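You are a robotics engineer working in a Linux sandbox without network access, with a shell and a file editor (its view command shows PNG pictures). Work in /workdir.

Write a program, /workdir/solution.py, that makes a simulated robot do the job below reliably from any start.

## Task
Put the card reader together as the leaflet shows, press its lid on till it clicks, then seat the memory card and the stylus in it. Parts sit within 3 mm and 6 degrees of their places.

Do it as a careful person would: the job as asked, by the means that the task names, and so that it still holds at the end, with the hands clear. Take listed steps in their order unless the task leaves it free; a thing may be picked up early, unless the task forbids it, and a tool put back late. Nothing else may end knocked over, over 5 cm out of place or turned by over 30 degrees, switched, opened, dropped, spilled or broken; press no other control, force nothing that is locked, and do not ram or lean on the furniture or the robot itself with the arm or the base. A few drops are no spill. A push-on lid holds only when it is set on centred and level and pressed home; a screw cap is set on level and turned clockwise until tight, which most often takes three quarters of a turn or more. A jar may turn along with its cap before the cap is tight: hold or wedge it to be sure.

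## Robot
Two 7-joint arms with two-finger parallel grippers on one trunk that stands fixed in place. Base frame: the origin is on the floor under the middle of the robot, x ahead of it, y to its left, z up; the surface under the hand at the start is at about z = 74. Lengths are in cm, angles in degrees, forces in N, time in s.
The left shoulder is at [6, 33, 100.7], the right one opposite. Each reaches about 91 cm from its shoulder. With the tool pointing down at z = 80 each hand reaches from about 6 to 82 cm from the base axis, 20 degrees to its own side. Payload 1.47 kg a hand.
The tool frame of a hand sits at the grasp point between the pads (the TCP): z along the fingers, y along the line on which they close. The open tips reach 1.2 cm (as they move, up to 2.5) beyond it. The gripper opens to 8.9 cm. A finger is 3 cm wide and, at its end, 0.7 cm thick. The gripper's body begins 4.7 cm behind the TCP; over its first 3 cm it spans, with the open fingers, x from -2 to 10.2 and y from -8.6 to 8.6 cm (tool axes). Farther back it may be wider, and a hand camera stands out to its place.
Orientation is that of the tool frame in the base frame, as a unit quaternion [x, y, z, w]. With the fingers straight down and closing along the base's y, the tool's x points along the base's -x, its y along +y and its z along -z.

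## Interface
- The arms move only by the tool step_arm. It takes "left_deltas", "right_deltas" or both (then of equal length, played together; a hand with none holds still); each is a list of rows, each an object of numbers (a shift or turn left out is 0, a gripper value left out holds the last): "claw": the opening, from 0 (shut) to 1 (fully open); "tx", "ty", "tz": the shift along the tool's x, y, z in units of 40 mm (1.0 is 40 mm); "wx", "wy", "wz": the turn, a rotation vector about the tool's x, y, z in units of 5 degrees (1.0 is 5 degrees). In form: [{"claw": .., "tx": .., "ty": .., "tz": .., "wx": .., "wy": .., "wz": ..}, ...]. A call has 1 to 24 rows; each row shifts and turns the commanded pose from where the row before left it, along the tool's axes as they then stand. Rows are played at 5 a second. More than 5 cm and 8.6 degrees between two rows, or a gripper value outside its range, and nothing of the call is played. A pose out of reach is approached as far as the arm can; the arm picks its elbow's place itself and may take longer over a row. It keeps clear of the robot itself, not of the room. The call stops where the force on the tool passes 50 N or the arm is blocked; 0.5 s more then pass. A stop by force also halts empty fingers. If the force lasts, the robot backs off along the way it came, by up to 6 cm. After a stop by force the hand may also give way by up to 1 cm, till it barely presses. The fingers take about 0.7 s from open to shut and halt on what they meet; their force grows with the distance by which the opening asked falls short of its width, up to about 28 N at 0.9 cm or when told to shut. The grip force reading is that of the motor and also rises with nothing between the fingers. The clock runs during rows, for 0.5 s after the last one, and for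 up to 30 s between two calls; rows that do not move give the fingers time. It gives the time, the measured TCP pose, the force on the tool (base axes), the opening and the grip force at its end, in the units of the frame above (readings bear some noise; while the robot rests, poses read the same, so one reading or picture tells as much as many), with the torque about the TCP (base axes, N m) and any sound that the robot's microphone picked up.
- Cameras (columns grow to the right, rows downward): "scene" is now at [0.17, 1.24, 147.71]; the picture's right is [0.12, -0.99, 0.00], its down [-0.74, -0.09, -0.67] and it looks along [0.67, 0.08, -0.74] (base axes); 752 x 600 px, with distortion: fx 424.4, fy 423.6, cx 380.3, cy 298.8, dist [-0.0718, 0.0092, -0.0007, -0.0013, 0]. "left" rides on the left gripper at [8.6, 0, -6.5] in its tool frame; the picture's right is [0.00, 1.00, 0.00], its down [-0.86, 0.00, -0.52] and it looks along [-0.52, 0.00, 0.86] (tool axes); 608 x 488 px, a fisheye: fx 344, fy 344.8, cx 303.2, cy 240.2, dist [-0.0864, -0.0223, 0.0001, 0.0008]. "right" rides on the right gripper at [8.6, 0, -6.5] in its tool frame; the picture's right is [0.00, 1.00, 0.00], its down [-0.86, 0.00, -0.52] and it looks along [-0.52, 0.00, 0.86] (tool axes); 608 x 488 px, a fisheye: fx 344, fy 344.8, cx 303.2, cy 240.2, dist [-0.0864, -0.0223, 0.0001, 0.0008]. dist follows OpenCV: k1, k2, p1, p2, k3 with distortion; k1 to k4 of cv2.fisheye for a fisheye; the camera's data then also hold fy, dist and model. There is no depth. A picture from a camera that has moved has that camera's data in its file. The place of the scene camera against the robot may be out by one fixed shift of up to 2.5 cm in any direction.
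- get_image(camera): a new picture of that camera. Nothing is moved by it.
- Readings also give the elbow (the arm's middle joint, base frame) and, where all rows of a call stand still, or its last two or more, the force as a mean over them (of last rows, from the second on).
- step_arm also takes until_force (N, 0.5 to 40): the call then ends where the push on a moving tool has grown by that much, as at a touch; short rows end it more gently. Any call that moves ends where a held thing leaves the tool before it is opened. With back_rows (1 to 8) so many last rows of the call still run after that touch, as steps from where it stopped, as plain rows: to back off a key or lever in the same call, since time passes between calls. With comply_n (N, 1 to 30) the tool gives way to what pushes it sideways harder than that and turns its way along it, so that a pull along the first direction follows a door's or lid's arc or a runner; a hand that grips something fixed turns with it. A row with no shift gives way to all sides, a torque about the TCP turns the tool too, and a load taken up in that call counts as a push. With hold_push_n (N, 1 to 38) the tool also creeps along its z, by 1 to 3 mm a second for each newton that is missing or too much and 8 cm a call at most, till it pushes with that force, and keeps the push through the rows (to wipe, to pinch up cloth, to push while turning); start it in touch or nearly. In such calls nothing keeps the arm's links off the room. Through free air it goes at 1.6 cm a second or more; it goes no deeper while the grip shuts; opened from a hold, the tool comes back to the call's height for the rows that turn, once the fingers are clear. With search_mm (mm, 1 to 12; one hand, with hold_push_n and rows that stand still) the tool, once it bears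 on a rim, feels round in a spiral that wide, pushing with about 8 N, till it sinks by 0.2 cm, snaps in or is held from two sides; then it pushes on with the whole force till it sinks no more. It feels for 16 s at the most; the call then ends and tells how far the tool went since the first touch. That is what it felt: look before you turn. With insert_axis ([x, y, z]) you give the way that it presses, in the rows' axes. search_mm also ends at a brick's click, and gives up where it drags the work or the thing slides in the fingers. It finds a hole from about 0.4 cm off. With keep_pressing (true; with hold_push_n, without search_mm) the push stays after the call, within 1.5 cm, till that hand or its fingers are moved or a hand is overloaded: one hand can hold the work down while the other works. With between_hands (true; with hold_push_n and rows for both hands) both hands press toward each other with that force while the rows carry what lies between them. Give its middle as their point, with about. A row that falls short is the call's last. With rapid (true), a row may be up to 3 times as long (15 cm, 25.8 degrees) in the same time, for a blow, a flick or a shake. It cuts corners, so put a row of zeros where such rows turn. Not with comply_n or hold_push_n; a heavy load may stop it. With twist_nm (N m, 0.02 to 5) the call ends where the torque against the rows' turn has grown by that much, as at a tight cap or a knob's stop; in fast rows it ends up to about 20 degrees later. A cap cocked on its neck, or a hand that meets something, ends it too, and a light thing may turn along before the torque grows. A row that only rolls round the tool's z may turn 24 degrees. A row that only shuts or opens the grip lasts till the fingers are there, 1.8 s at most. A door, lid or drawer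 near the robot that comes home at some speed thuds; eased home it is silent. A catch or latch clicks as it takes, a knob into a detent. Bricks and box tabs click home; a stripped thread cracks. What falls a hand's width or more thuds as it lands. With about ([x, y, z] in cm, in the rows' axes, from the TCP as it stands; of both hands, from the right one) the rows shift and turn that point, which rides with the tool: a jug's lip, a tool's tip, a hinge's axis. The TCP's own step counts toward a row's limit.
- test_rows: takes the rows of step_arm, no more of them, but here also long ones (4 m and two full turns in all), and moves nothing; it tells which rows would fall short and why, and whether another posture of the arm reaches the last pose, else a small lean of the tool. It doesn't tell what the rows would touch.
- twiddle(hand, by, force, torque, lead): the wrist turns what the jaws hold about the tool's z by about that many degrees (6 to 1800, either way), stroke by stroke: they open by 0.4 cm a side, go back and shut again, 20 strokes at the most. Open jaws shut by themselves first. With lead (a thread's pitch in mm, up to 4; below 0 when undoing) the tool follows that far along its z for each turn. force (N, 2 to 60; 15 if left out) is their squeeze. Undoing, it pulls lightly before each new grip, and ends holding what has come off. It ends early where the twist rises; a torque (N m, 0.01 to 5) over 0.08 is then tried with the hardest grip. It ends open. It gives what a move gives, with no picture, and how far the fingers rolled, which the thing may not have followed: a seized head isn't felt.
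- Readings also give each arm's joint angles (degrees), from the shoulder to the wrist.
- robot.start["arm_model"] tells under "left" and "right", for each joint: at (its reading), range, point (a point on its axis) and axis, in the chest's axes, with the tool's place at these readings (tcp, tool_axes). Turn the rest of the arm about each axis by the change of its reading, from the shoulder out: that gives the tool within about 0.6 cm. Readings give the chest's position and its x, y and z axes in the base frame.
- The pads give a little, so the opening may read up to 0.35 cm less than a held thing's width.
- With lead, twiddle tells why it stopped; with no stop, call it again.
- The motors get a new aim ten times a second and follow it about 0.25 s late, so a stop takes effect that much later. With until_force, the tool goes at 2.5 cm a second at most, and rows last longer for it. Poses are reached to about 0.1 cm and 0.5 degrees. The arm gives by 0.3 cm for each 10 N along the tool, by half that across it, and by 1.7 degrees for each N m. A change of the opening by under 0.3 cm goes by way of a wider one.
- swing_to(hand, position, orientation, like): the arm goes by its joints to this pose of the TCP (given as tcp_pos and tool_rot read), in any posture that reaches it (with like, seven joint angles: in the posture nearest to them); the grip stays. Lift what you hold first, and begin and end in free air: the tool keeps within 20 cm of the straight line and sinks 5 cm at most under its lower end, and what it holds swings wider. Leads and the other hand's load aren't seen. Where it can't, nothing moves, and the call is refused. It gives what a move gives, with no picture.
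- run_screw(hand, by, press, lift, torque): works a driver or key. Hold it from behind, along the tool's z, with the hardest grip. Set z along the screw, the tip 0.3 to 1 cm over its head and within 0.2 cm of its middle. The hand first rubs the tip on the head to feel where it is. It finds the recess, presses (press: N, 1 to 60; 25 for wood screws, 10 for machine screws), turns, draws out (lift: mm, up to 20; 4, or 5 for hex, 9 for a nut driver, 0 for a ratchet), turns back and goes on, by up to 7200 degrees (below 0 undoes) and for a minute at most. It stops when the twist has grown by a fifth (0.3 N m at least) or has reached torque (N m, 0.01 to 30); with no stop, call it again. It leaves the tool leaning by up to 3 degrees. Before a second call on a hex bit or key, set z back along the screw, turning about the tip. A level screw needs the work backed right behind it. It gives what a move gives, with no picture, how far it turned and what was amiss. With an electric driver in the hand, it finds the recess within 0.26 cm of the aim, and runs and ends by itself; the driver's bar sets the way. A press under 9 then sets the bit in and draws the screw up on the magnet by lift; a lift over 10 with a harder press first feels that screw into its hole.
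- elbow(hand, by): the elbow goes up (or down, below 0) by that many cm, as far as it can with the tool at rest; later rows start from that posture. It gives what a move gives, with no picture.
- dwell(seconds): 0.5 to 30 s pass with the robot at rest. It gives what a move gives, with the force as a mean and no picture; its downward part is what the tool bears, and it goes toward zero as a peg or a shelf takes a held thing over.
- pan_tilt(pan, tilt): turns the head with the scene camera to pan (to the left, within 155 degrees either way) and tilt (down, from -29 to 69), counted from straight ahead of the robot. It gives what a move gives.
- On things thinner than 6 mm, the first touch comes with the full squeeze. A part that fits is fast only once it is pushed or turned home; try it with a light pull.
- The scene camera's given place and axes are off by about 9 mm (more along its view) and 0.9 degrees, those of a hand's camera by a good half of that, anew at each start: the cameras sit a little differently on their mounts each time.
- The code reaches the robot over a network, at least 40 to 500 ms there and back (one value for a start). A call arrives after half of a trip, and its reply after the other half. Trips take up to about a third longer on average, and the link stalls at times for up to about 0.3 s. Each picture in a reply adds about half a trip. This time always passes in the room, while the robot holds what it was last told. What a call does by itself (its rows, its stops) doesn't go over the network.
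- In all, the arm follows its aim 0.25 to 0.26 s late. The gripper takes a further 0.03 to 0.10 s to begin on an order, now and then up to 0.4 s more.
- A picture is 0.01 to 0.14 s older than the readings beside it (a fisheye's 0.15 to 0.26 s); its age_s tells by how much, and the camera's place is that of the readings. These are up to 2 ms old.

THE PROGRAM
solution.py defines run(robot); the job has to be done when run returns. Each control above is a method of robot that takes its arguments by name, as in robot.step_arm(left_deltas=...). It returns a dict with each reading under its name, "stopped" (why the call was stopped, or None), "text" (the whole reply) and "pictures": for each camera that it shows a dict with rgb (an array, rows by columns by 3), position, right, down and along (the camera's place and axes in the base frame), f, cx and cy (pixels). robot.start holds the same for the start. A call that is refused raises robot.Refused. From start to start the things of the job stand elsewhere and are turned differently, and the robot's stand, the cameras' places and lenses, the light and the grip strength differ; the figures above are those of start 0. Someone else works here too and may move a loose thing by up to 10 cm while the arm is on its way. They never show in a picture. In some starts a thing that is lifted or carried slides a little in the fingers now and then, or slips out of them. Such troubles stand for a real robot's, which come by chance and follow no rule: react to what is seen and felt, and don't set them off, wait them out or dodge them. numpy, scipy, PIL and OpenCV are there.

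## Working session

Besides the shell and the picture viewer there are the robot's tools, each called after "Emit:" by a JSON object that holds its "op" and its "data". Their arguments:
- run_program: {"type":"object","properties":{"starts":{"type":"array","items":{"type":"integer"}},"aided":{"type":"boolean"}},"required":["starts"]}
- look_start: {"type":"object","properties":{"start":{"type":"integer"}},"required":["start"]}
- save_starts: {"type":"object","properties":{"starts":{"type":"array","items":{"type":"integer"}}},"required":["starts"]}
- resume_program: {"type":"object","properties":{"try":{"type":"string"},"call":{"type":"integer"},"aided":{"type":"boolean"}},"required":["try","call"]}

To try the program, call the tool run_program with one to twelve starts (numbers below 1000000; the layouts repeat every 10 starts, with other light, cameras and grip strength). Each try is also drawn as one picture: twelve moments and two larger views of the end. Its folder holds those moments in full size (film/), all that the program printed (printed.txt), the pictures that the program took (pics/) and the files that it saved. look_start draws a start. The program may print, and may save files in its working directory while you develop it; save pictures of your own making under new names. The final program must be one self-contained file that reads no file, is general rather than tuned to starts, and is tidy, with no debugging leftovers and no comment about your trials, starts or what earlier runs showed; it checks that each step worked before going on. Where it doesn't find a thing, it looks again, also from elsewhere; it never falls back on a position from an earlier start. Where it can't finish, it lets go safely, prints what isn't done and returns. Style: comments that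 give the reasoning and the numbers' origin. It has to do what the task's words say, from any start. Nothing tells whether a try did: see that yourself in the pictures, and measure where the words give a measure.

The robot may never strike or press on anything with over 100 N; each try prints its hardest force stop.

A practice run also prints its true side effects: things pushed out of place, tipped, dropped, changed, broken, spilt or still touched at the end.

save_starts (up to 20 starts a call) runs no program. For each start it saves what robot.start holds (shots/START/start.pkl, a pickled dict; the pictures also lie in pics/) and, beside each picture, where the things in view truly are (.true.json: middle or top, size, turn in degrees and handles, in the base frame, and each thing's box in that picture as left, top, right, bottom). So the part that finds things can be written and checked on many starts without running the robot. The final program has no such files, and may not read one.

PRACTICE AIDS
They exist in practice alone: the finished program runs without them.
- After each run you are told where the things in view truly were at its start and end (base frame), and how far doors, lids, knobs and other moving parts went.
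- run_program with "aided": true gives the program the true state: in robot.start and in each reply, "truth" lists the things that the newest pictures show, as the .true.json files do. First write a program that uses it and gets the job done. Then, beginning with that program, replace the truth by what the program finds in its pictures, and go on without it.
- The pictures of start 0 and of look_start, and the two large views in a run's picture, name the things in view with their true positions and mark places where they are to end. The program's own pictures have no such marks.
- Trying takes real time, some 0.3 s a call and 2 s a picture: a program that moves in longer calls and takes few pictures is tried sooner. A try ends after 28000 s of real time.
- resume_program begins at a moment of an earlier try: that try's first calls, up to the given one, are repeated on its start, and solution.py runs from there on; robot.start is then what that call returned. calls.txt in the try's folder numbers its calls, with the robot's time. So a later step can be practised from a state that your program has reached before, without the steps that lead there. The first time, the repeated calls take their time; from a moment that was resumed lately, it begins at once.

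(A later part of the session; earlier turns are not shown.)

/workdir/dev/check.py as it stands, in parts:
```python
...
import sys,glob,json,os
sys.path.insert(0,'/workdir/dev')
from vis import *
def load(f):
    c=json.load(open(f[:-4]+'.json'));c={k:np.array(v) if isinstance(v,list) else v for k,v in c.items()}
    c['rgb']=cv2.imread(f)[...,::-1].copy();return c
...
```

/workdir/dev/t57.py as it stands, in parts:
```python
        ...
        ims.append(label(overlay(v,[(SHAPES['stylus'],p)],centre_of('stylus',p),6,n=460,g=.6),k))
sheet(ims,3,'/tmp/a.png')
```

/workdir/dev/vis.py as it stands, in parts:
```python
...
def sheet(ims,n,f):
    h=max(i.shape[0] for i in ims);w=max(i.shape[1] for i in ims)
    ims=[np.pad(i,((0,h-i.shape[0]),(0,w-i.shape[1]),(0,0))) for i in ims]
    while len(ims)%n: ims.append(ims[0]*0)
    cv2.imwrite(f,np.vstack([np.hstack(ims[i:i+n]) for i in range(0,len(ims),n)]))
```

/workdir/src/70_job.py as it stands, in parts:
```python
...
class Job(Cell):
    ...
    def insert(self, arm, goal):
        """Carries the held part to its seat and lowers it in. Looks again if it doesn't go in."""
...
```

View /workdir/runs/027_start4310/film.png

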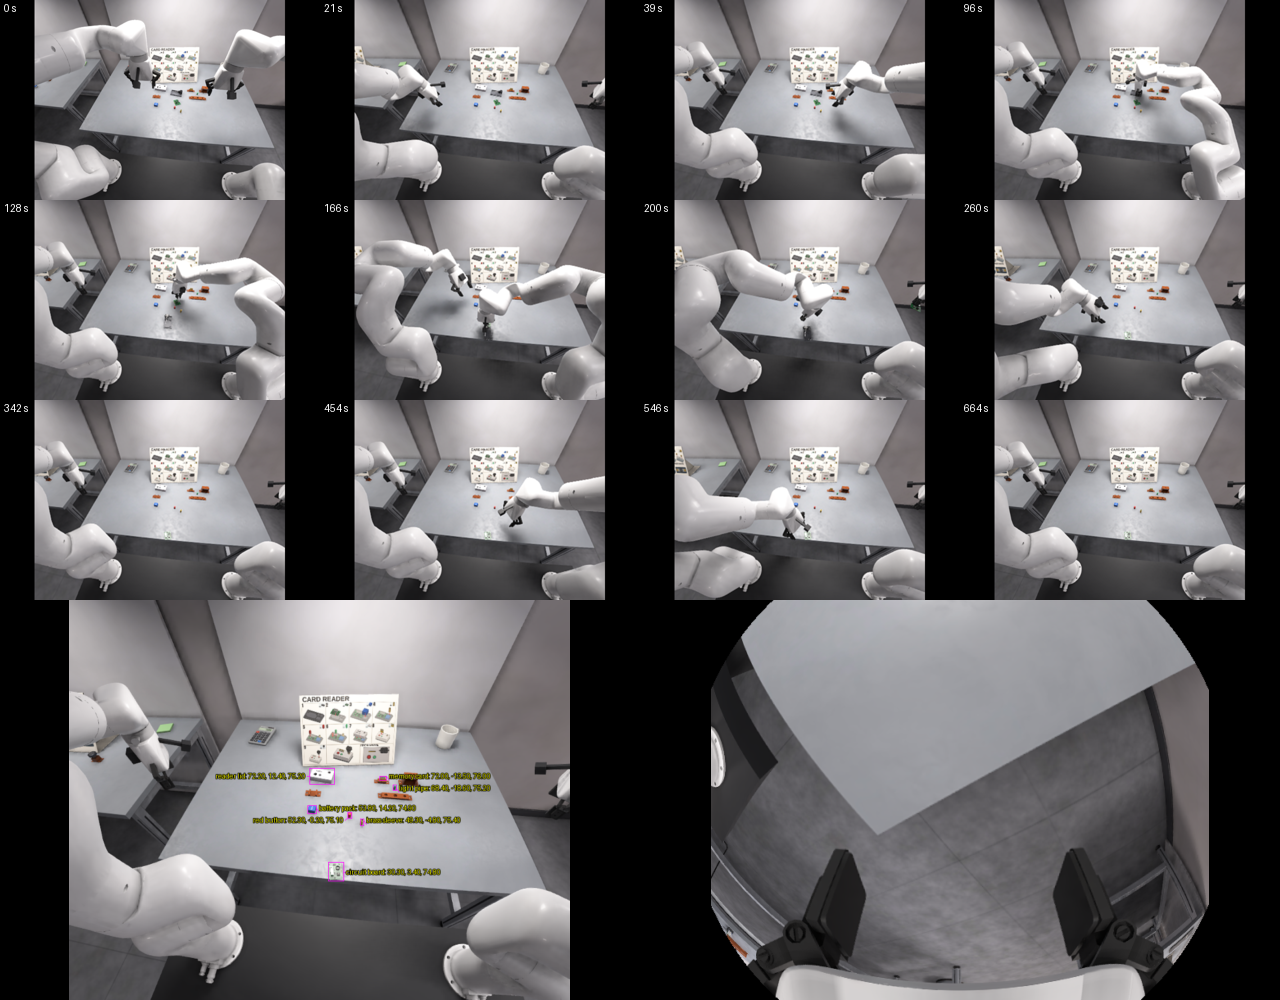

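View /workdir/runs/027_start49565/film.png

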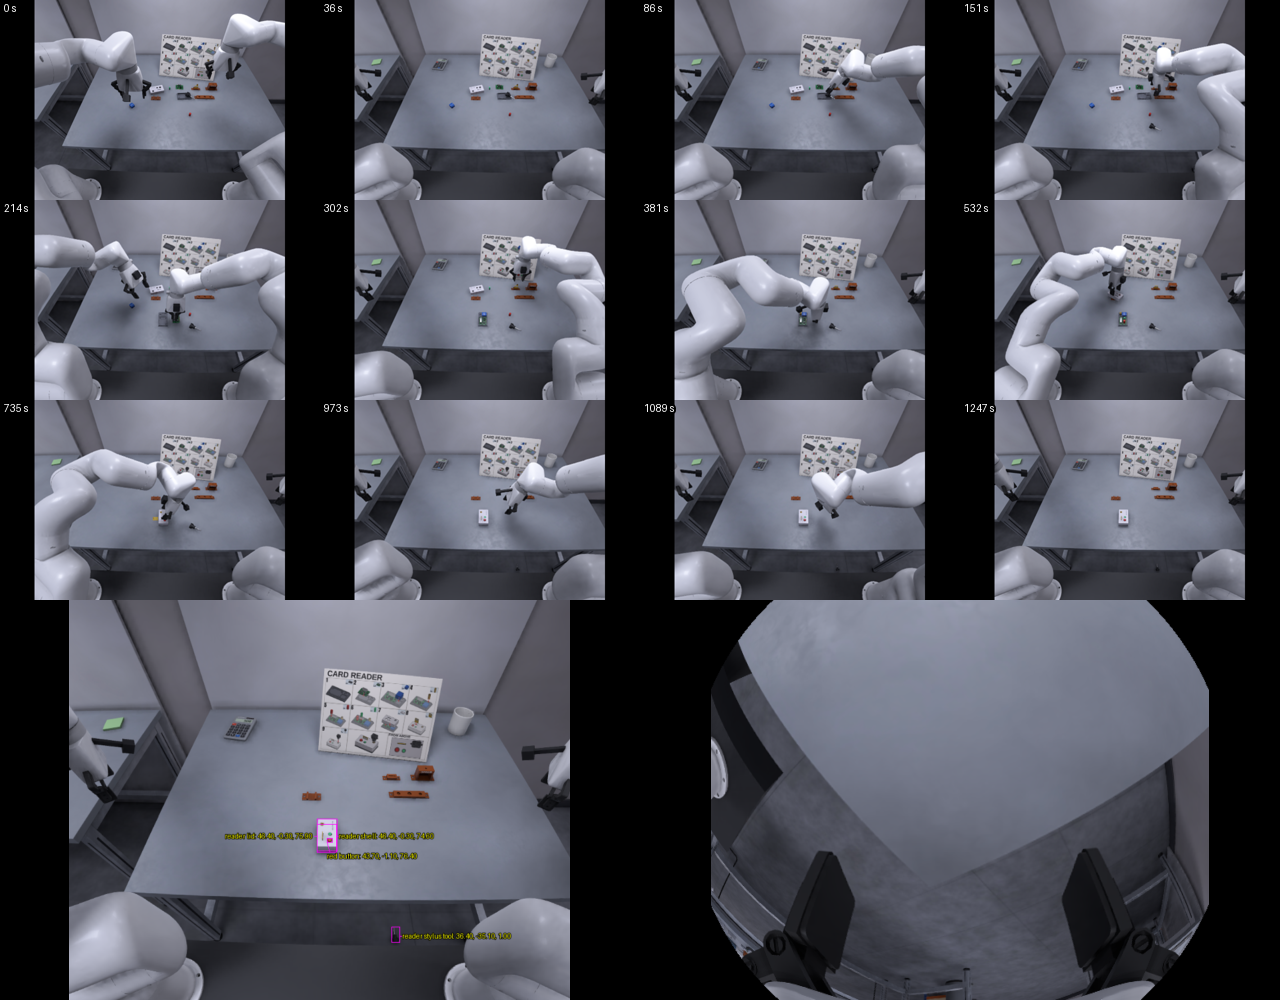

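```bash
cd /workdir; cp -r src /tmp/src_026; awk '{printf "%s:%s:%s ", $1,$2,substr($4,1,4)}' runs/027_start4310/calls.txt | cut -c1-2500; echo; ls runs/027_start4310/pics | grep png | tr '\n' ' '; cat dev/vis.py; cat dev/debug.py
```

```text
1:5.1:step 2:6.6:swin 3:11.6:step 4:14.2:swin 5:14.3:get_ 6:20.5:step 7:20.6:get_ 8:23.5:step 9:23.6:get_ 10:26.5:step 11:26.6:get_ 12:29.6:step 13:29.6:get_ 14:32.9:step 15:35.6:step 16:35.7:get_ 17:38.5:step 18:38.6:get_ 19:41.5:step 20:41.6:get_ 21:44.5:step 22:44.6:get_ 23:77.5:step 24:77.6:get_ 25:79.7:step 26:79.8:get_ 27:81.7:step 28:81.8:get_ 29:90.4:step 30:91.4:step 31:92.4:step 32:94.8:step 33:95.8:step 34:96.8:step 35:98.3:step 36:99.7:step 37:104.2:step 38:104.3:get_ 39:107.8:step 40:109.2:step 41:111.2:step 42:112.7:step 43:112.8:get_ 44:119.5:step 45:120.3:step 46:120.4:get_ 47:122.6:step 48:122.7:get_ 49:124.6:step 50:124.7:get_ 51:127.6:step 52:128.6:step 53:131.0:step 54:132.0:step 55:133.5:step 56:134.9:step 57:140.9:step 58:141.9:step 59:147.8:step 60:148.6:step 61:148.8:get_ 62:149.0:get_ 63:154.3:step 64:156.9:step 65:159.6:step 66:162.6:step 67:165.7:step 68:168.5:step 69:171.4:step 70:174.5:step 71:177.2:step 72:178.7:step 73:181.2:step 74:181.4:get_ 75:181.6:get_ 76:185.7:step 77:186.6:step 78:187.6:step 79:190.2:step 80:195.9:step 81:196.9:step 82:199.9:step 83:200.0:get_ 84:202.3:step 85:202.4:get_ 86:204.6:step 87:204.7:get_ 88:217.5:step 89:218.9:swin 90:224.8:step 91:226.0:step 92:231.7:step 93:233.3:step 94:233.4:get_ 95:233.6:get_ 96:238.5:step 97:242.3:step 98:243.8:step 99:245.8:step 100:247.2:step 101:247.3:get_ 102:247.7:get_ 103:249.9:step 104:250.8:step 105:251.8:step 106:254.4:step 107:259.6:step 108:262.6:step 109:263.8:elbo 110:263.9:get_ 111:266.8:step 112:267.7:elbo 113:267.8:get_ 114:273.3:step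 115:276.5:swin 116:281.4:step 117:281.5:get_ 118:291.0:step 119:293.7:step 120:293.9:get_ 121:296.7:step 122:296.8:get_ 123:299.7:step 124:299.8:get_ 125:302.8:step 126:302.9:get_ 127:306.1:step 128:309.1:step 129:309.2:get_ 130:312.2:step 131:312.3:get_ 132:315.2:step 133:315.3:get_ 134:318.1:step 135:318.3:get_ 136:341.8:step 137:345.7:step 138:345.8:get_ 139:348.1:step 140:348.2:get_ 141:352.5:step 142:356.7:step 143:356.9:get_ 144:368.2:step 145:372.1:step 146:372.2:get_ 147:375.2:step 148:375.3:get_ 149:378.2:step 150:378.3:get_ 151:383.2:step 152:383.4:get_ 153:386.3:step 154:386.4:get_ 155:391.3:step 156:392.7:swin 157:396.5:step 158:396.6:get_ 159:399.8:step 160:399.9:get_ 161:403.1:step 162:403.2:get_ 163:408.2:step 164:408.3:get_ 165:428.9:step 166:432.9:step 167:432.9:get_ 168:435.3:step 169:435.4:get_ 170:439.7:step 171:444.0:step 172:444.1:get_ 173:454.4:step 174:455.2:step 175:456.2:step 176:457.4:step 177:46

000_left.png 000_right.png 000_scene.png 007_scene.png 010_left.png 012_left.png 015_left.png 017_left.png 021_right.png 024_right.png 026_right.png 029_right.png 032_right.png 034_right.png 036_right.png 049_right.png 055_right.png 059_right.png 061_right.png 063_right.png 077_right.png 078_left.png 093_right.png 094_left.png 104_left.png 106_left.png 108_left.png 117_right.png 118_left.png 125_right.png 126_left.png 135_left.png 138_left.png 143_right.png 147_left.png 149_left.png 151_left.png 153_left.png 156_right.png 159_right.png 161_right.png 163_right.png 167_left.png 169_left.png 172_right.png 176_left.png 178_left.png 180_left.png 182_left.png 184_left.png 189_right.png 191_right.png 193_right.png 195_right.png 199_left.png 201_left.png 204_right.png 212_left.png 214_left.png 217_right.png 221_left.png 223_left.png 225_left.png 227_left.png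 230_right.png 232_right.png 234_right.png 237_right.png 240_left.png 243_left.png 246_right.png 249_left.png 252_left.png 254_left.png 256_left.png 258_left.png 262_right.png 264_right.png 266_right.png 269_right.png 273_left.png 275_left.png 279_right.png import numpy as np,cv2,pickle,glob
from scipy.spatial.transform import Rotation as Rot
def rz(a): return Rot.from_euler('z',a,degrees=True).as_matrix()
def pic(r): return list(r['pictures'].values())[0]
def proj(c,P):
    M=np.array([c['right'],c['down'],c['along']]); q=(np.asarray(P,float)-c['position'])@M.T
    r=np.hypot(q[...,0],q[...,1])+1e-12; th=np.arctan2(r,q[...,2]); k=c['dist']
    if c['model']=='fisheye':
        d=th*(1+k[0]*th**2+k[1]*th**4+k[2]*th**6+k[3]*th**8)
        return np.stack([c['f']*d*q[...,0]/r+c['cx'],c['fy']*d*q[...,1]/r+c['cy']],-1)
    x=q[...,0]/q[...,2];y=q[...,1]/q[...,2];r2=x*x+y*y;g=1+k[0]*r2+k[1]*r2*r2
    return np.stack([c['f']*(x*g+2*k[2]*x*y+k[3]*(r2+2*x*x))+c['cx'],c['fy']*(y*g+k[2]*(r2+2*y*y)+2*k[3]*x*y)+c['cy']],-1)
def gam(im,g): return (255*(im/255.)**g).astype(np.uint8)
def plane(c,o,ex,ey,w,h,s,g=1,grid=True):
    u,v=np.meshgrid((np.arange(int(w*s))+.5)/s-w/2,h/2-(np.arange(int(h*s))+.5)/s)
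    P=np.array(o)+u[...,None]*ex+v[...,None]*ey
    m=proj(c,P).astype(np.float32)
    im=gam(cv2.remap(c['rgb'],m[...,0],m[...,1],cv2.INTER_CUBIC)[...,::-1],g).copy()
    if grid:
        for x in range(-int(w/2),int(w/2)+1):
            for y in range(-int(h/2),int(h/2)+1):
                cv2.drawMarker(im,(int((x+w/2)*s),int((h/2-y)*s)),(0,255,255) if x or y else (0,0,255),cv2.MARKER_CROSS,5)
    return im
def zoom(c,t,half,n=600,g=1):
    a=np.array(t)-c['position'];a/=np.linalg.norm(a);ex=np.cross(a,[0,0,1.]) if abs(a[2])<.97 else -c['right']
    ex=ex-a*(a@ex);ex/=np.linalg.norm(ex);ey=np.cross(ex,a)
    return plane(c,t,ex,ey,2*half,1.5*half,n/2/half,g,False)
def sheet(ims,n,f):
    h=max(i.shape[0] for i in ims);w=max(i.shape[1] for i in ims)
    ims=[np.pad(i,((0,h-i.shape[0]),(0,w-i.shape[1]),(0,0))) for i in ims]
    while len(ims)%n: ims.append(ims[0]*0)
    cv2.imwrite(f,np.vstack([np.hstack(ims[i:i+n]) for i in range(0,len(ims),n)]))


# ======================= development only =======================
import pickle, traceback, time
np.set_printoptions(precision=2, suppress=True, linewidth=170)
LOG, JOB, _print = [], [], print
OUT = open('notes.txt', 'w')
def note(*a):
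    s = ' '.join(str(x) for x in a); LOG.append(('note', s)); OUT.write('[%d] %s\n' % (JOB[0].robot.n if JOB else 0, s)); OUT.flush()
def print(*a):
    _print(*a); note('!!', *a)
def pstr(p): return '%s y%.1f t%.1f' % (p[:3, 3], heading(p[:3, 0]), angle_between(p[:3, 2], UP))
def dstr(a, b):
    d = inverse(a) @ b
    return 'mm%s deg%s' % (np.round(10 * d[:3, 3], 1), np.round(turn_vector(d[:3, :3]), 1))
class Tap:
    def __init__(s, robot): s.r = robot; s.start = robot.start; s.Refused = robot.Refused; s.n = 0; s.truth = {}
    def __getattr__(s, k):
        f = getattr(s.r, k)
        def call(**kw):
            r = f(**kw); s.n += 1
            for t in r.get('truth') or []: s.truth[t['name']] = t
            LOG.append(('call', s.n, k, {a: (b if not a.endswith('deltas') else len(b)) for a, b in kw.items()}, {a: b for a, b in r.items() if a != 'pictures'}))
            odd = [l for l in r['text'].split('\n') if ('out of reach' in l or not l.startswith(('time_s', 'left', 'right', 'chest', 'head pan', 'stopped', 'age_s'))) and l.strip()]
            if k in ('elbow', 'swing_to'): note('   ', k, kw['hand'], r[kw['hand'] + '_joint angles'])
            if odd and k != 'get_image': note('   TEXT', odd)
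            opt = {a: b for a, b in kw.items() if a in ('until_force', 'hold_push_n', 'search_mm')}
            if r.get('stopped') or 'hold_push_n' in opt:
                side = 'left' if 'left_deltas' in kw else 'right'
                note('   stop', opt, np.array(r[side + '_tcp_pos']), 'F', r[side + '_wrist_force'], 'w', r[side + '_grip_width'], (r.get('stopped') or '').split(';')[0].replace('the force on the tool changed by as much as was asked', 'touch'))
            return r
        return call
_look = Arm.look
def look(s):
    v = _look(s); v.n = s.robot.n; v.side = s.side
    pic = dict(rgb=cv2.imencode('.png', v.rgb)[1], given=v.given, tool=v.tool, error=v.mount.error, focal=v.focal, middle=v.middle, dist=v.dist, n=v.n, side=v.side,
               hand=[(float(np.abs(s.corners[:, 1]).max()), p) for s, p in v.hand[::2]])
    LOG.append(('view', pic, {k: p.copy() for k, p in JOB[0].things.items()}, s.load, list(JOB[0].seated), set(JOB[0].lost)))
    return v
Arm.look = look
def dump(): pickle.dump(LOG, open('log.pkl', 'wb'))
def watch(cls, name, before=None, after=None):
    f = getattr(cls, name)
    def g(s, *a, **k):
        if before: before(s, *a, **k)
        t = time.process_time(); r = f(s, *a, **k); s.dt = time.process_time() - t
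        if after: after(s, r, *a, **k)
        return r
    setattr(cls, name, g)
def truth(s, n):
    t = next((t for k, t in s.robot.truth.items() if n in k), None)
    return t and 'TRUE %s y%s t%s' % (t['centre'], t['yaw'], t.get('tilt'))
def _things(s):
    note('things', '; '.join('%s %s' % (n, pstr(p)) for n, p in s.things.items() if n in STEPS))
    note('   lost', s.lost, 'cpu %.0f' % s.dt)
watch(Job, 'survey', None, lambda s, r: (_things(s), note('mounts', *[np.r_[a.mount.error[:3, 3], turn_vector(a.mount.error[:3, :3])] for a in s.arms])))
watch(Job, 'advance', lambda s, n: note('== advance', n, 'lost', s.lost, 't %.0f' % s.arms[0].reply['time_s']))
watch(Job, 'search', lambda s, n: note('search', n), lambda s, r, n: note('  found', pstr(s.things[n]), centre_of(n, s.things[n]), truth(s, n), 'cpu %.0f' % s.dt))
watch(Job, 'plan', None, lambda s, r, n, direct=True, without=(): note('plan', n, without or '', None if r is None else (r.arm.side, 'w%.2f' % r.width, 'cost %.1f' % r.cost, 'final' * r.final, 'tilt %.0f->%.0f' % (angle_between((r.start @ r.grasp)[:3, 2], -UP), angle_between((r.goal @ r.grasp)[:3, 2], -UP)), 'goal ' + pstr(r.goal)), 'cpu %.0f' % s.dt))
watch(Job, 'pick', None, lambda s, r, n, m: note('picked', n, pstr(s.things[n]), 'w %.2f' % m.arm.opening, 'vs plan', dstr(inverse(m.grasp), m.arm.load[1])))
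def _pre_sight(s, arm, *a): s.was = (arm.load[1].copy(), s.things['shell'].copy())
watch(Job, 'sight', _pre_sight, lambda s, r, arm, *a: note(' sight held', dstr(s.was[0], arm.load[1]), 'reader', dstr(s.was[1], s.things['shell']), 'home', (r @ s.target(arm))[:3, 3]))
watch(Job, 'insert', None, lambda s, r, arm, g: note(' inserted at', arm.tcp[:3, 3]))
watch(Job, 'set_down', None, lambda s, r, arm, g: note('set down; goal', pstr(g), 'lost', s.lost))
watch(Job, 'inspect', None, lambda s, r, n, arm: note('inspect', n, r, np.array(s.misfit(n)), 'lost', s.lost, 'seated', s.seated))
watch(Job, 'press_lid', None, lambda s, r, arm: note('pressed lid', arm.clicks))
watch(Job, 'beside', None, lambda s, r, arm, home: note(' beside', (inverse(home) @ r)[:3, 3], 'cpu %.1f' % s.dt))
watch(Job, 'watch', None, lambda s, r, h, tool, pt, *more: note(' watcher', s.other(h).aim[:3, 3] - pt, 'tool y', tool[:3, 1], 'twist %.0f %.0f' % (h.twist, s.other(h).twist)))
watch(Job, 'make_room', lambda s, n, d: note('make room', n, d))
watch(Job, 'unload', lambda s, arm: note('unload'))
_fit = fit
def fit(guesses, views, *a, **k):
    r = _fit(guesses, views, *a, **k)
    import sys
    who = sys._getframe(1).f_code.co_name
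    if who in ('sight', 'inspect', 'inspect_lid', 'set_down'):
        names = {id(v): k for k, v in SHAPES.items()}
        note('  fit', who, ' '.join('%s %.2f/%d' % (names[id(g.shape)], g.agreement, g.in_sight) for g in guesses))
    return r
_init = Job.__init__
def _new(s, robot): JOB.append(s); _init(s, robot)
Job.__init__ = _new
_run = run
def run(robot):
    t = time.time()
    try: (globals().get('experiment') or _run)(Tap(robot))
    except Exception: print(traceback.format_exc())
    finally: _print('calls', JOB[0].robot.n, 'real %.0f' % (time.time() - t), 'cpu %.0f' % time.process_time()); dump()
```

```bash
cd /workdir; cat > dev/seq.py <<'E'
"""seq.py RUNDIR n1 n2 ... -> /tmp/a.png : whole pictures, labelled"""
import sys,glob,os,json
sys.path.insert(0,'/workdir/dev')
from vis import *
ims=[]
for n in sys.argv[2:]:
    f=glob.glob(f'/workdir/runs/{sys.argv[1]}/pics/{int(n):03d}_*.png')[0]
    im=cv2.resize(cv2.imread(f),(532,427));c=json.load(open(f[:-4]+'.json'))
    cv2.putText(im,os.path.basename(f)[:-4]+' '+str(np.round(c['position'],1)),(4,16),0,.5,(0,0,255),2);ims.append(im)
sheet(ims,3,'/tmp/a.png')
E
python dev/seq.py 027_start4310 32 34 36 49 55 77 78 93 94 104 106 108
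```

```text
(no output)
```

View /tmp/a.png

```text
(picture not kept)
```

```bash
cd /workdir; cat src/60_cell.py; sed -n 272,312p src/70_job.py
```

```text
# ---------------------------------------------------------------------------
# Keeping track of the things on the table
# ---------------------------------------------------------------------------
# Things that are easy to tell come first; what they cover is not searched for the rest.
SEARCH_ORDER = HOLDERS + ('lid', 'battery', 'board', 'button', 'pipe', 'card', 'sleeve', 'stylus',
                          'shell')
# Table points for the two hands to look at; a picture from 24 cm covers about 40 by 30 cm.
SURVEY = [(48, 32), (48, 8), (72, 10), (72, 34), (48, -28), (50, -6), (74, -6), (74, -28)]
CLOSER_SURVEY = [(36, 20), (60, 22), (60, 46), (82, 22), (84, 4), (36, -16), (62, -16), (60, -42),
                 (84, -18)]
AROUND = [(3, 6), (-7, 0), (3, -6)]  # seen from three sides, a thing seldom glares in more than one


def nearest_alike(name, p, like):
    """Of the poses that look the same as p, the one that is turned least against another."""
    if name in REVERSIBLE and p[:3, 2] @ like[:3, 2] < 0:
        p = end_over_end(name, p)
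    if name in ROUND:
        return pose(p[:3, 3], least_turn(like[:3, 2], p[:3, 2]) @ like[:3, :3])
    return p


class Cell:
    """The two arms and what is known of the table."""

    def __init__(self, robot):
        self.robot = robot
        self.arms = [Arm(robot, 'left'), Arm(robot, 'right')]
        self.things = {}  # the pose of each thing, as last seen
        self.lost = set(SEARCH_ORDER)  # things whose pose is unknown or no longer to be trusted
        self.seated = []  # the parts of the reader so far
        self.vain_searches = collections.Counter()
        self.surveyed = False

    def other(self, arm):
        return self.arms[1 - self.arms.index(arm)]

    def standing(self, *without):
        """The things that are not in a hand."""
        held = tuple(arm.load[0] for arm in self.arms if arm.load)
        return {name: p for name, p in self.things.items() if name not in without + held}

    def relief(self, *without):
        return Relief(self.standing(*without))

    def park(self, arm):
        """Out to the side and up, clear of the other arm and of the scene camera's view."""
        if norm(arm.aim[:3, 3] - arm.home[:3, 3]) > 4:
            arm.travel(arm.home, self.relief())
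            if abs(arm.joints[2]) > 20 and not arm.load:
                arm.swing_home()

    def look_at(self, point, distance=24):
        """A picture of a table point, by the nearer empty hand and as much from above as may be."""
        point = np.array([point[0], point[1], TABLE])
        arm = min((arm for arm in self.arms if not arm.load), key=lambda a: -a.sign * point[1])
        self.park(self.other(arm))
        outward = unit(np.cross(point - arm.shoulder, UP))
        tools, costs = [], []
        for yaw, slope in itertools.product(range(0, 360, 30), range(0, 61, 10)):
            ray = spin(slope * outward) @ -UP
            rot = least_turn(attitude(yaw) @ FREE_SIGHT, ray) @ attitude(yaw)
            tools.append(pose(point - distance * ray - rot @ arm.camera_on_tool[:3, 3], rot))
            costs.append((slope / 20) ** 2 + abs(wrap(yaw - yaw_and_lean(arm.aim)[0])) / 200)
        tools, relief = np.array(tools), self.relief()
        costs += strain(arm.shoulder, tools)
        costs[relief.room(relief.wide, tools, arm.points(FULL_OPENING) * 1.1) < 3] = np.inf
        if not np.isfinite(costs.min()):
            return []
        arm.travel(tools[costs.argmin()], relief, FULL_OPENING)
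        return [arm.look()]

    def survey(self):
        """The first look round: the leaflet to keep clear of, the cameras' seats, the parts."""
        for arm in self.arms:
            self.park(arm)
        scene = self.robot.get_image(camera='scene')['pictures']['scene']
        leaflet = find_leaflet(View(scene, Mount()))
        if leaflet is not None:  # this camera sets it up to 4.5 cm too far back
            self.things['leaflet'] = leaflet @ pose([0, -3.5, 0])
        views = [view for point in SURVEY for view in self.look_at(point)]
        for arm in self.arms:
            calibrate([view for view in views if view.mount is arm.mount])
        if leaflet is not None:
            self.things['leaflet'] = refine_leaflet(leaflet, views)
        self.review(views)
        recalibrate(views, self.things)
        self.review(views)
        self.surveyed = True

    def search(self, name):
        """Looks for a thing where it was last seen or glimpsed, then all over the table."""
        views = []
        for points, distance in (([], 0), (SURVEY, 24), (CLOSER_SURVEY, 20)):
            if points:
                views += [view for point in points for view in self.look_at(point, distance)]
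                self.review(views)
            if name in self.lost and name in self.things:
                middle = centre_of(name, self.things[name])[:2]
                close = [view for aside in AROUND for view in self.look_at(middle + aside, 20)]
                self.review(close)
                views += close
            if name not in self.lost:
                return
        self.vain_searches[name] += 1
        if name not in self.seated:
            self.things.pop(name, None)
        raise Trouble(f'the {name} is nowhere to be seen')

    def review(self, views):
        """Looks in new pictures for the lost things, and checks the known parts against them."""
        lost = set(self.lost)
        self.find_again(lost, views)  # first, since one of them may now hide a known part
        if self.seated:
            self.follow_reader(views)
        for name in STEPS:
            if name in self.standing(*lost):
                self.check(name, views)
        self.find_again(self.lost - lost, views)

    def find_again(self, names, views):
        for name in SEARCH_ORDER:
            if name in names and name not in self.seated:
                guess = find(name, views, self.standing(*self.lost))
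                if guess and guess.agreement > SEEN:
                    self.lost.discard(name)
                if guess and (name in STEPS or name not in self.lost):
                    self.things[name] = guess.pose  # of a part, even a glimpse tells where to look

    def check(self, name, views):
        """Measures a part again, if it is in sight, and notes whether it has left its place."""
        near = sharpest(views, centre_of(name, self.things[name]), self.things, name, 2)
        followed = name in self.seated and name in ('shell', self.landmark())
        if not near or followed or self.covered(name):
            return
        guess = measure(name, self.things[name], near, self.standing())
        if name in self.seated:  # so little of it shows that a free fit may wander
            seat = nearest_alike(name, self.seat(name), self.things[name])
            in_seat = Guess(SHAPES[name], seat, [0.15, 0.15, 0.15, 1.5, 1.5, 1.5])
            fit([in_seat], near, (4, 2, 1.5), scene_of(self.standing(name)))
            guess = in_seat if in_seat.agreement > min(SURE, guess.agreement - 0.12) else guess
        if guess.in_sight < 30:
            return
        if guess.agreement > SEEN:
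            self.things[name] = guess.pose
        elif guess.agreement < GLIMPSED:
            self.lost.add(name)
        if name in self.seated and (name in self.lost or not self.in_seat(name, slack=2)):
            self.seated.remove(name)

    def covered(self, name):
        """Whether this is a part of the reader with the lid over it, even if askew."""
        if name not in self.seated or STEPS.index(name) >= STEPS.index('lid'):
            return False
        return 'lid' in self.standing(*self.lost - {*self.seated}) and self.misfit('lid')[0] < 6.5

    def landmark(self):
        """The part by which the reader is best told."""
        return next((name for name in ('lid', 'board', 'shell') if name in self.seated), None)

    def move_reader(self, name, p):
        """Takes all of the reader along to a new pose of one of its parts, flat on the table."""
        was = self.things[name]
        turn = rz(heading(p[:3, 0]) - heading(was[:3, 0]))
        change = pose([*p[:2, 3], was[2, 3]], turn) @ pose(-was[:3, 3])
        for part in self.seated:
            self.things[part] = change @ self.things[part]

    def follow_reader(self, views):
        """Finds the reader again, should it have been pushed."""
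        name = self.landmark()
        if self.covered(name):
            return self.lost.discard(name)
        near = sharpest(views, centre_of(name, self.things[name]), self.things, name, 2)
        guess = measure(name, self.things[name], near, self.standing()) if near else None
        if guess and guess.agreement < SEEN + 0.1 or name in self.lost:
            self.lost.add(name)
            guess = find(name, views, self.standing(*self.seated, *self.lost))
        if guess and guess.agreement > SEEN:
            self.move_reader(name, guess.pose)
            self.lost.discard(name)
        return None

    def seat(self, name):
        host, at, _ = SEATS[name]
        return pose(apply(self.things[host], at), rz(heading(self.things[host][:3, 0])))

    def misfit(self, name):
        """How far a part is from its seat: sideways, upward (cm), tilted, turned (degrees)."""
        p = self.things[name]
        off = inverse(nearest_alike(name, self.seat(name), p)) @ p
        shift = centre_of(name, off) - SHAPES[name].centre
        return norm(shift[:2]), shift[2], angle_between(off[:3, 2], UP), abs(heading(off[:3, 0]))

    def in_seat(self, name, slack=1):
        """Within two thirds of the task's 3 mm; parts lean in their play by nearly 6 degrees."""
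        return (np.abs(self.misfit(name)) < slack * np.array([0.2, 0.2, 6, 4.5])).all()

    def free_spot(self, wish, room, *without):
        """The spot nearest to a wish, in easy reach of both hands, with that much room round it."""
        spots = grid(9, 24, 1.0) + [49, 0, TABLE]
        lack = np.maximum(room - self.room_round(spots, *without), 0)
        return spots[np.argmin(norm(spots[:, :2] - wish[:2], 1) + 4 * lack)]

    def room_round(self, spots, *without):
        """How far it is from each spot to the nearest thing, seen from above."""
        scene = scene_of(self.standing(*without))
        points = np.vstack([apply(p, shape.points[::5]) for shape, p in scene])
        return KDTree(points[:, :2]).query(spots[:, :2])[0]
                break
            self.lift(arm)
            arm.travel(stand_by, self.relief())
        else:
            self.unload(arm)  # it may be held otherwise than it seemed
            self.lost.add(self.landmark())  # or a close look may show what is in the way
            raise Trouble(f'the {name} does not go in')
        if arm.tcp[2, 3] - home[2, 3] > 0.1 and name != 'lid':
            arm.move(raised(arm.aim, home[2, 3] - arm.aim[2, 3] - 0.4), 0.1, until_force=8)

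    @staticmethod
    def feel_in(arm, home, entry, doubt):
        """Lowers the part till it touches; while that is on the rim, tries the next likeliest spot.

        The clearances, 0.3 to 0.8 mm, are no wider than the cameras' doubt and the arm's
        scatter. Sliding on the rim under load would drag the reader, so it lifts each time.
        """
        spots = grid(0.4, 0.4, 0.02)
        chance = np.exp(-0.5 * (norm(spots, 1) / doubt) ** 2)
        for _ in range(8):
            aim = shifted(home, spots[chance.argmax()])
            over = raised(aim, entry + 0.3)
            start = raised(arm.aim, max(over[2, 3] - arm.aim[2, 3], 0))
            arm.play(line(arm.aim, start, 0.3) + line(start, over, 0.2)
                     + line(over, raised(aim, -0.3), 0.1), until_force=TOUCH)
            if not arm.holds():
                raise Trouble(f'the {arm.load[0]} left the fingers')
            off = (arm.tcp - home)[:3, 3]
            if off[2] < entry - 0.3:
                return True
            chance *= 1 - 0.8 * np.exp(-0.5 * (norm((spots - off)[:, :2], 1) / 0.06) ** 2)
        return False

    def turn_in_seat(self, arm):
        """Turns the stylus in its sleeve, the way round that keeps the last joint off its stop."""
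        name, in_hand = arm.load
        held = arm.tcp @ in_hand
        turn = wrap(heading(self.seat(name)[:3, 0]) - heading(held[:3, 0]))
        if abs(arm.twist + turn) > 180:
            turn -= 360 * np.sign(turn)
        angles = np.r_[np.linspace(0, turn, int(abs(turn) / 6) + 2), turn]
```

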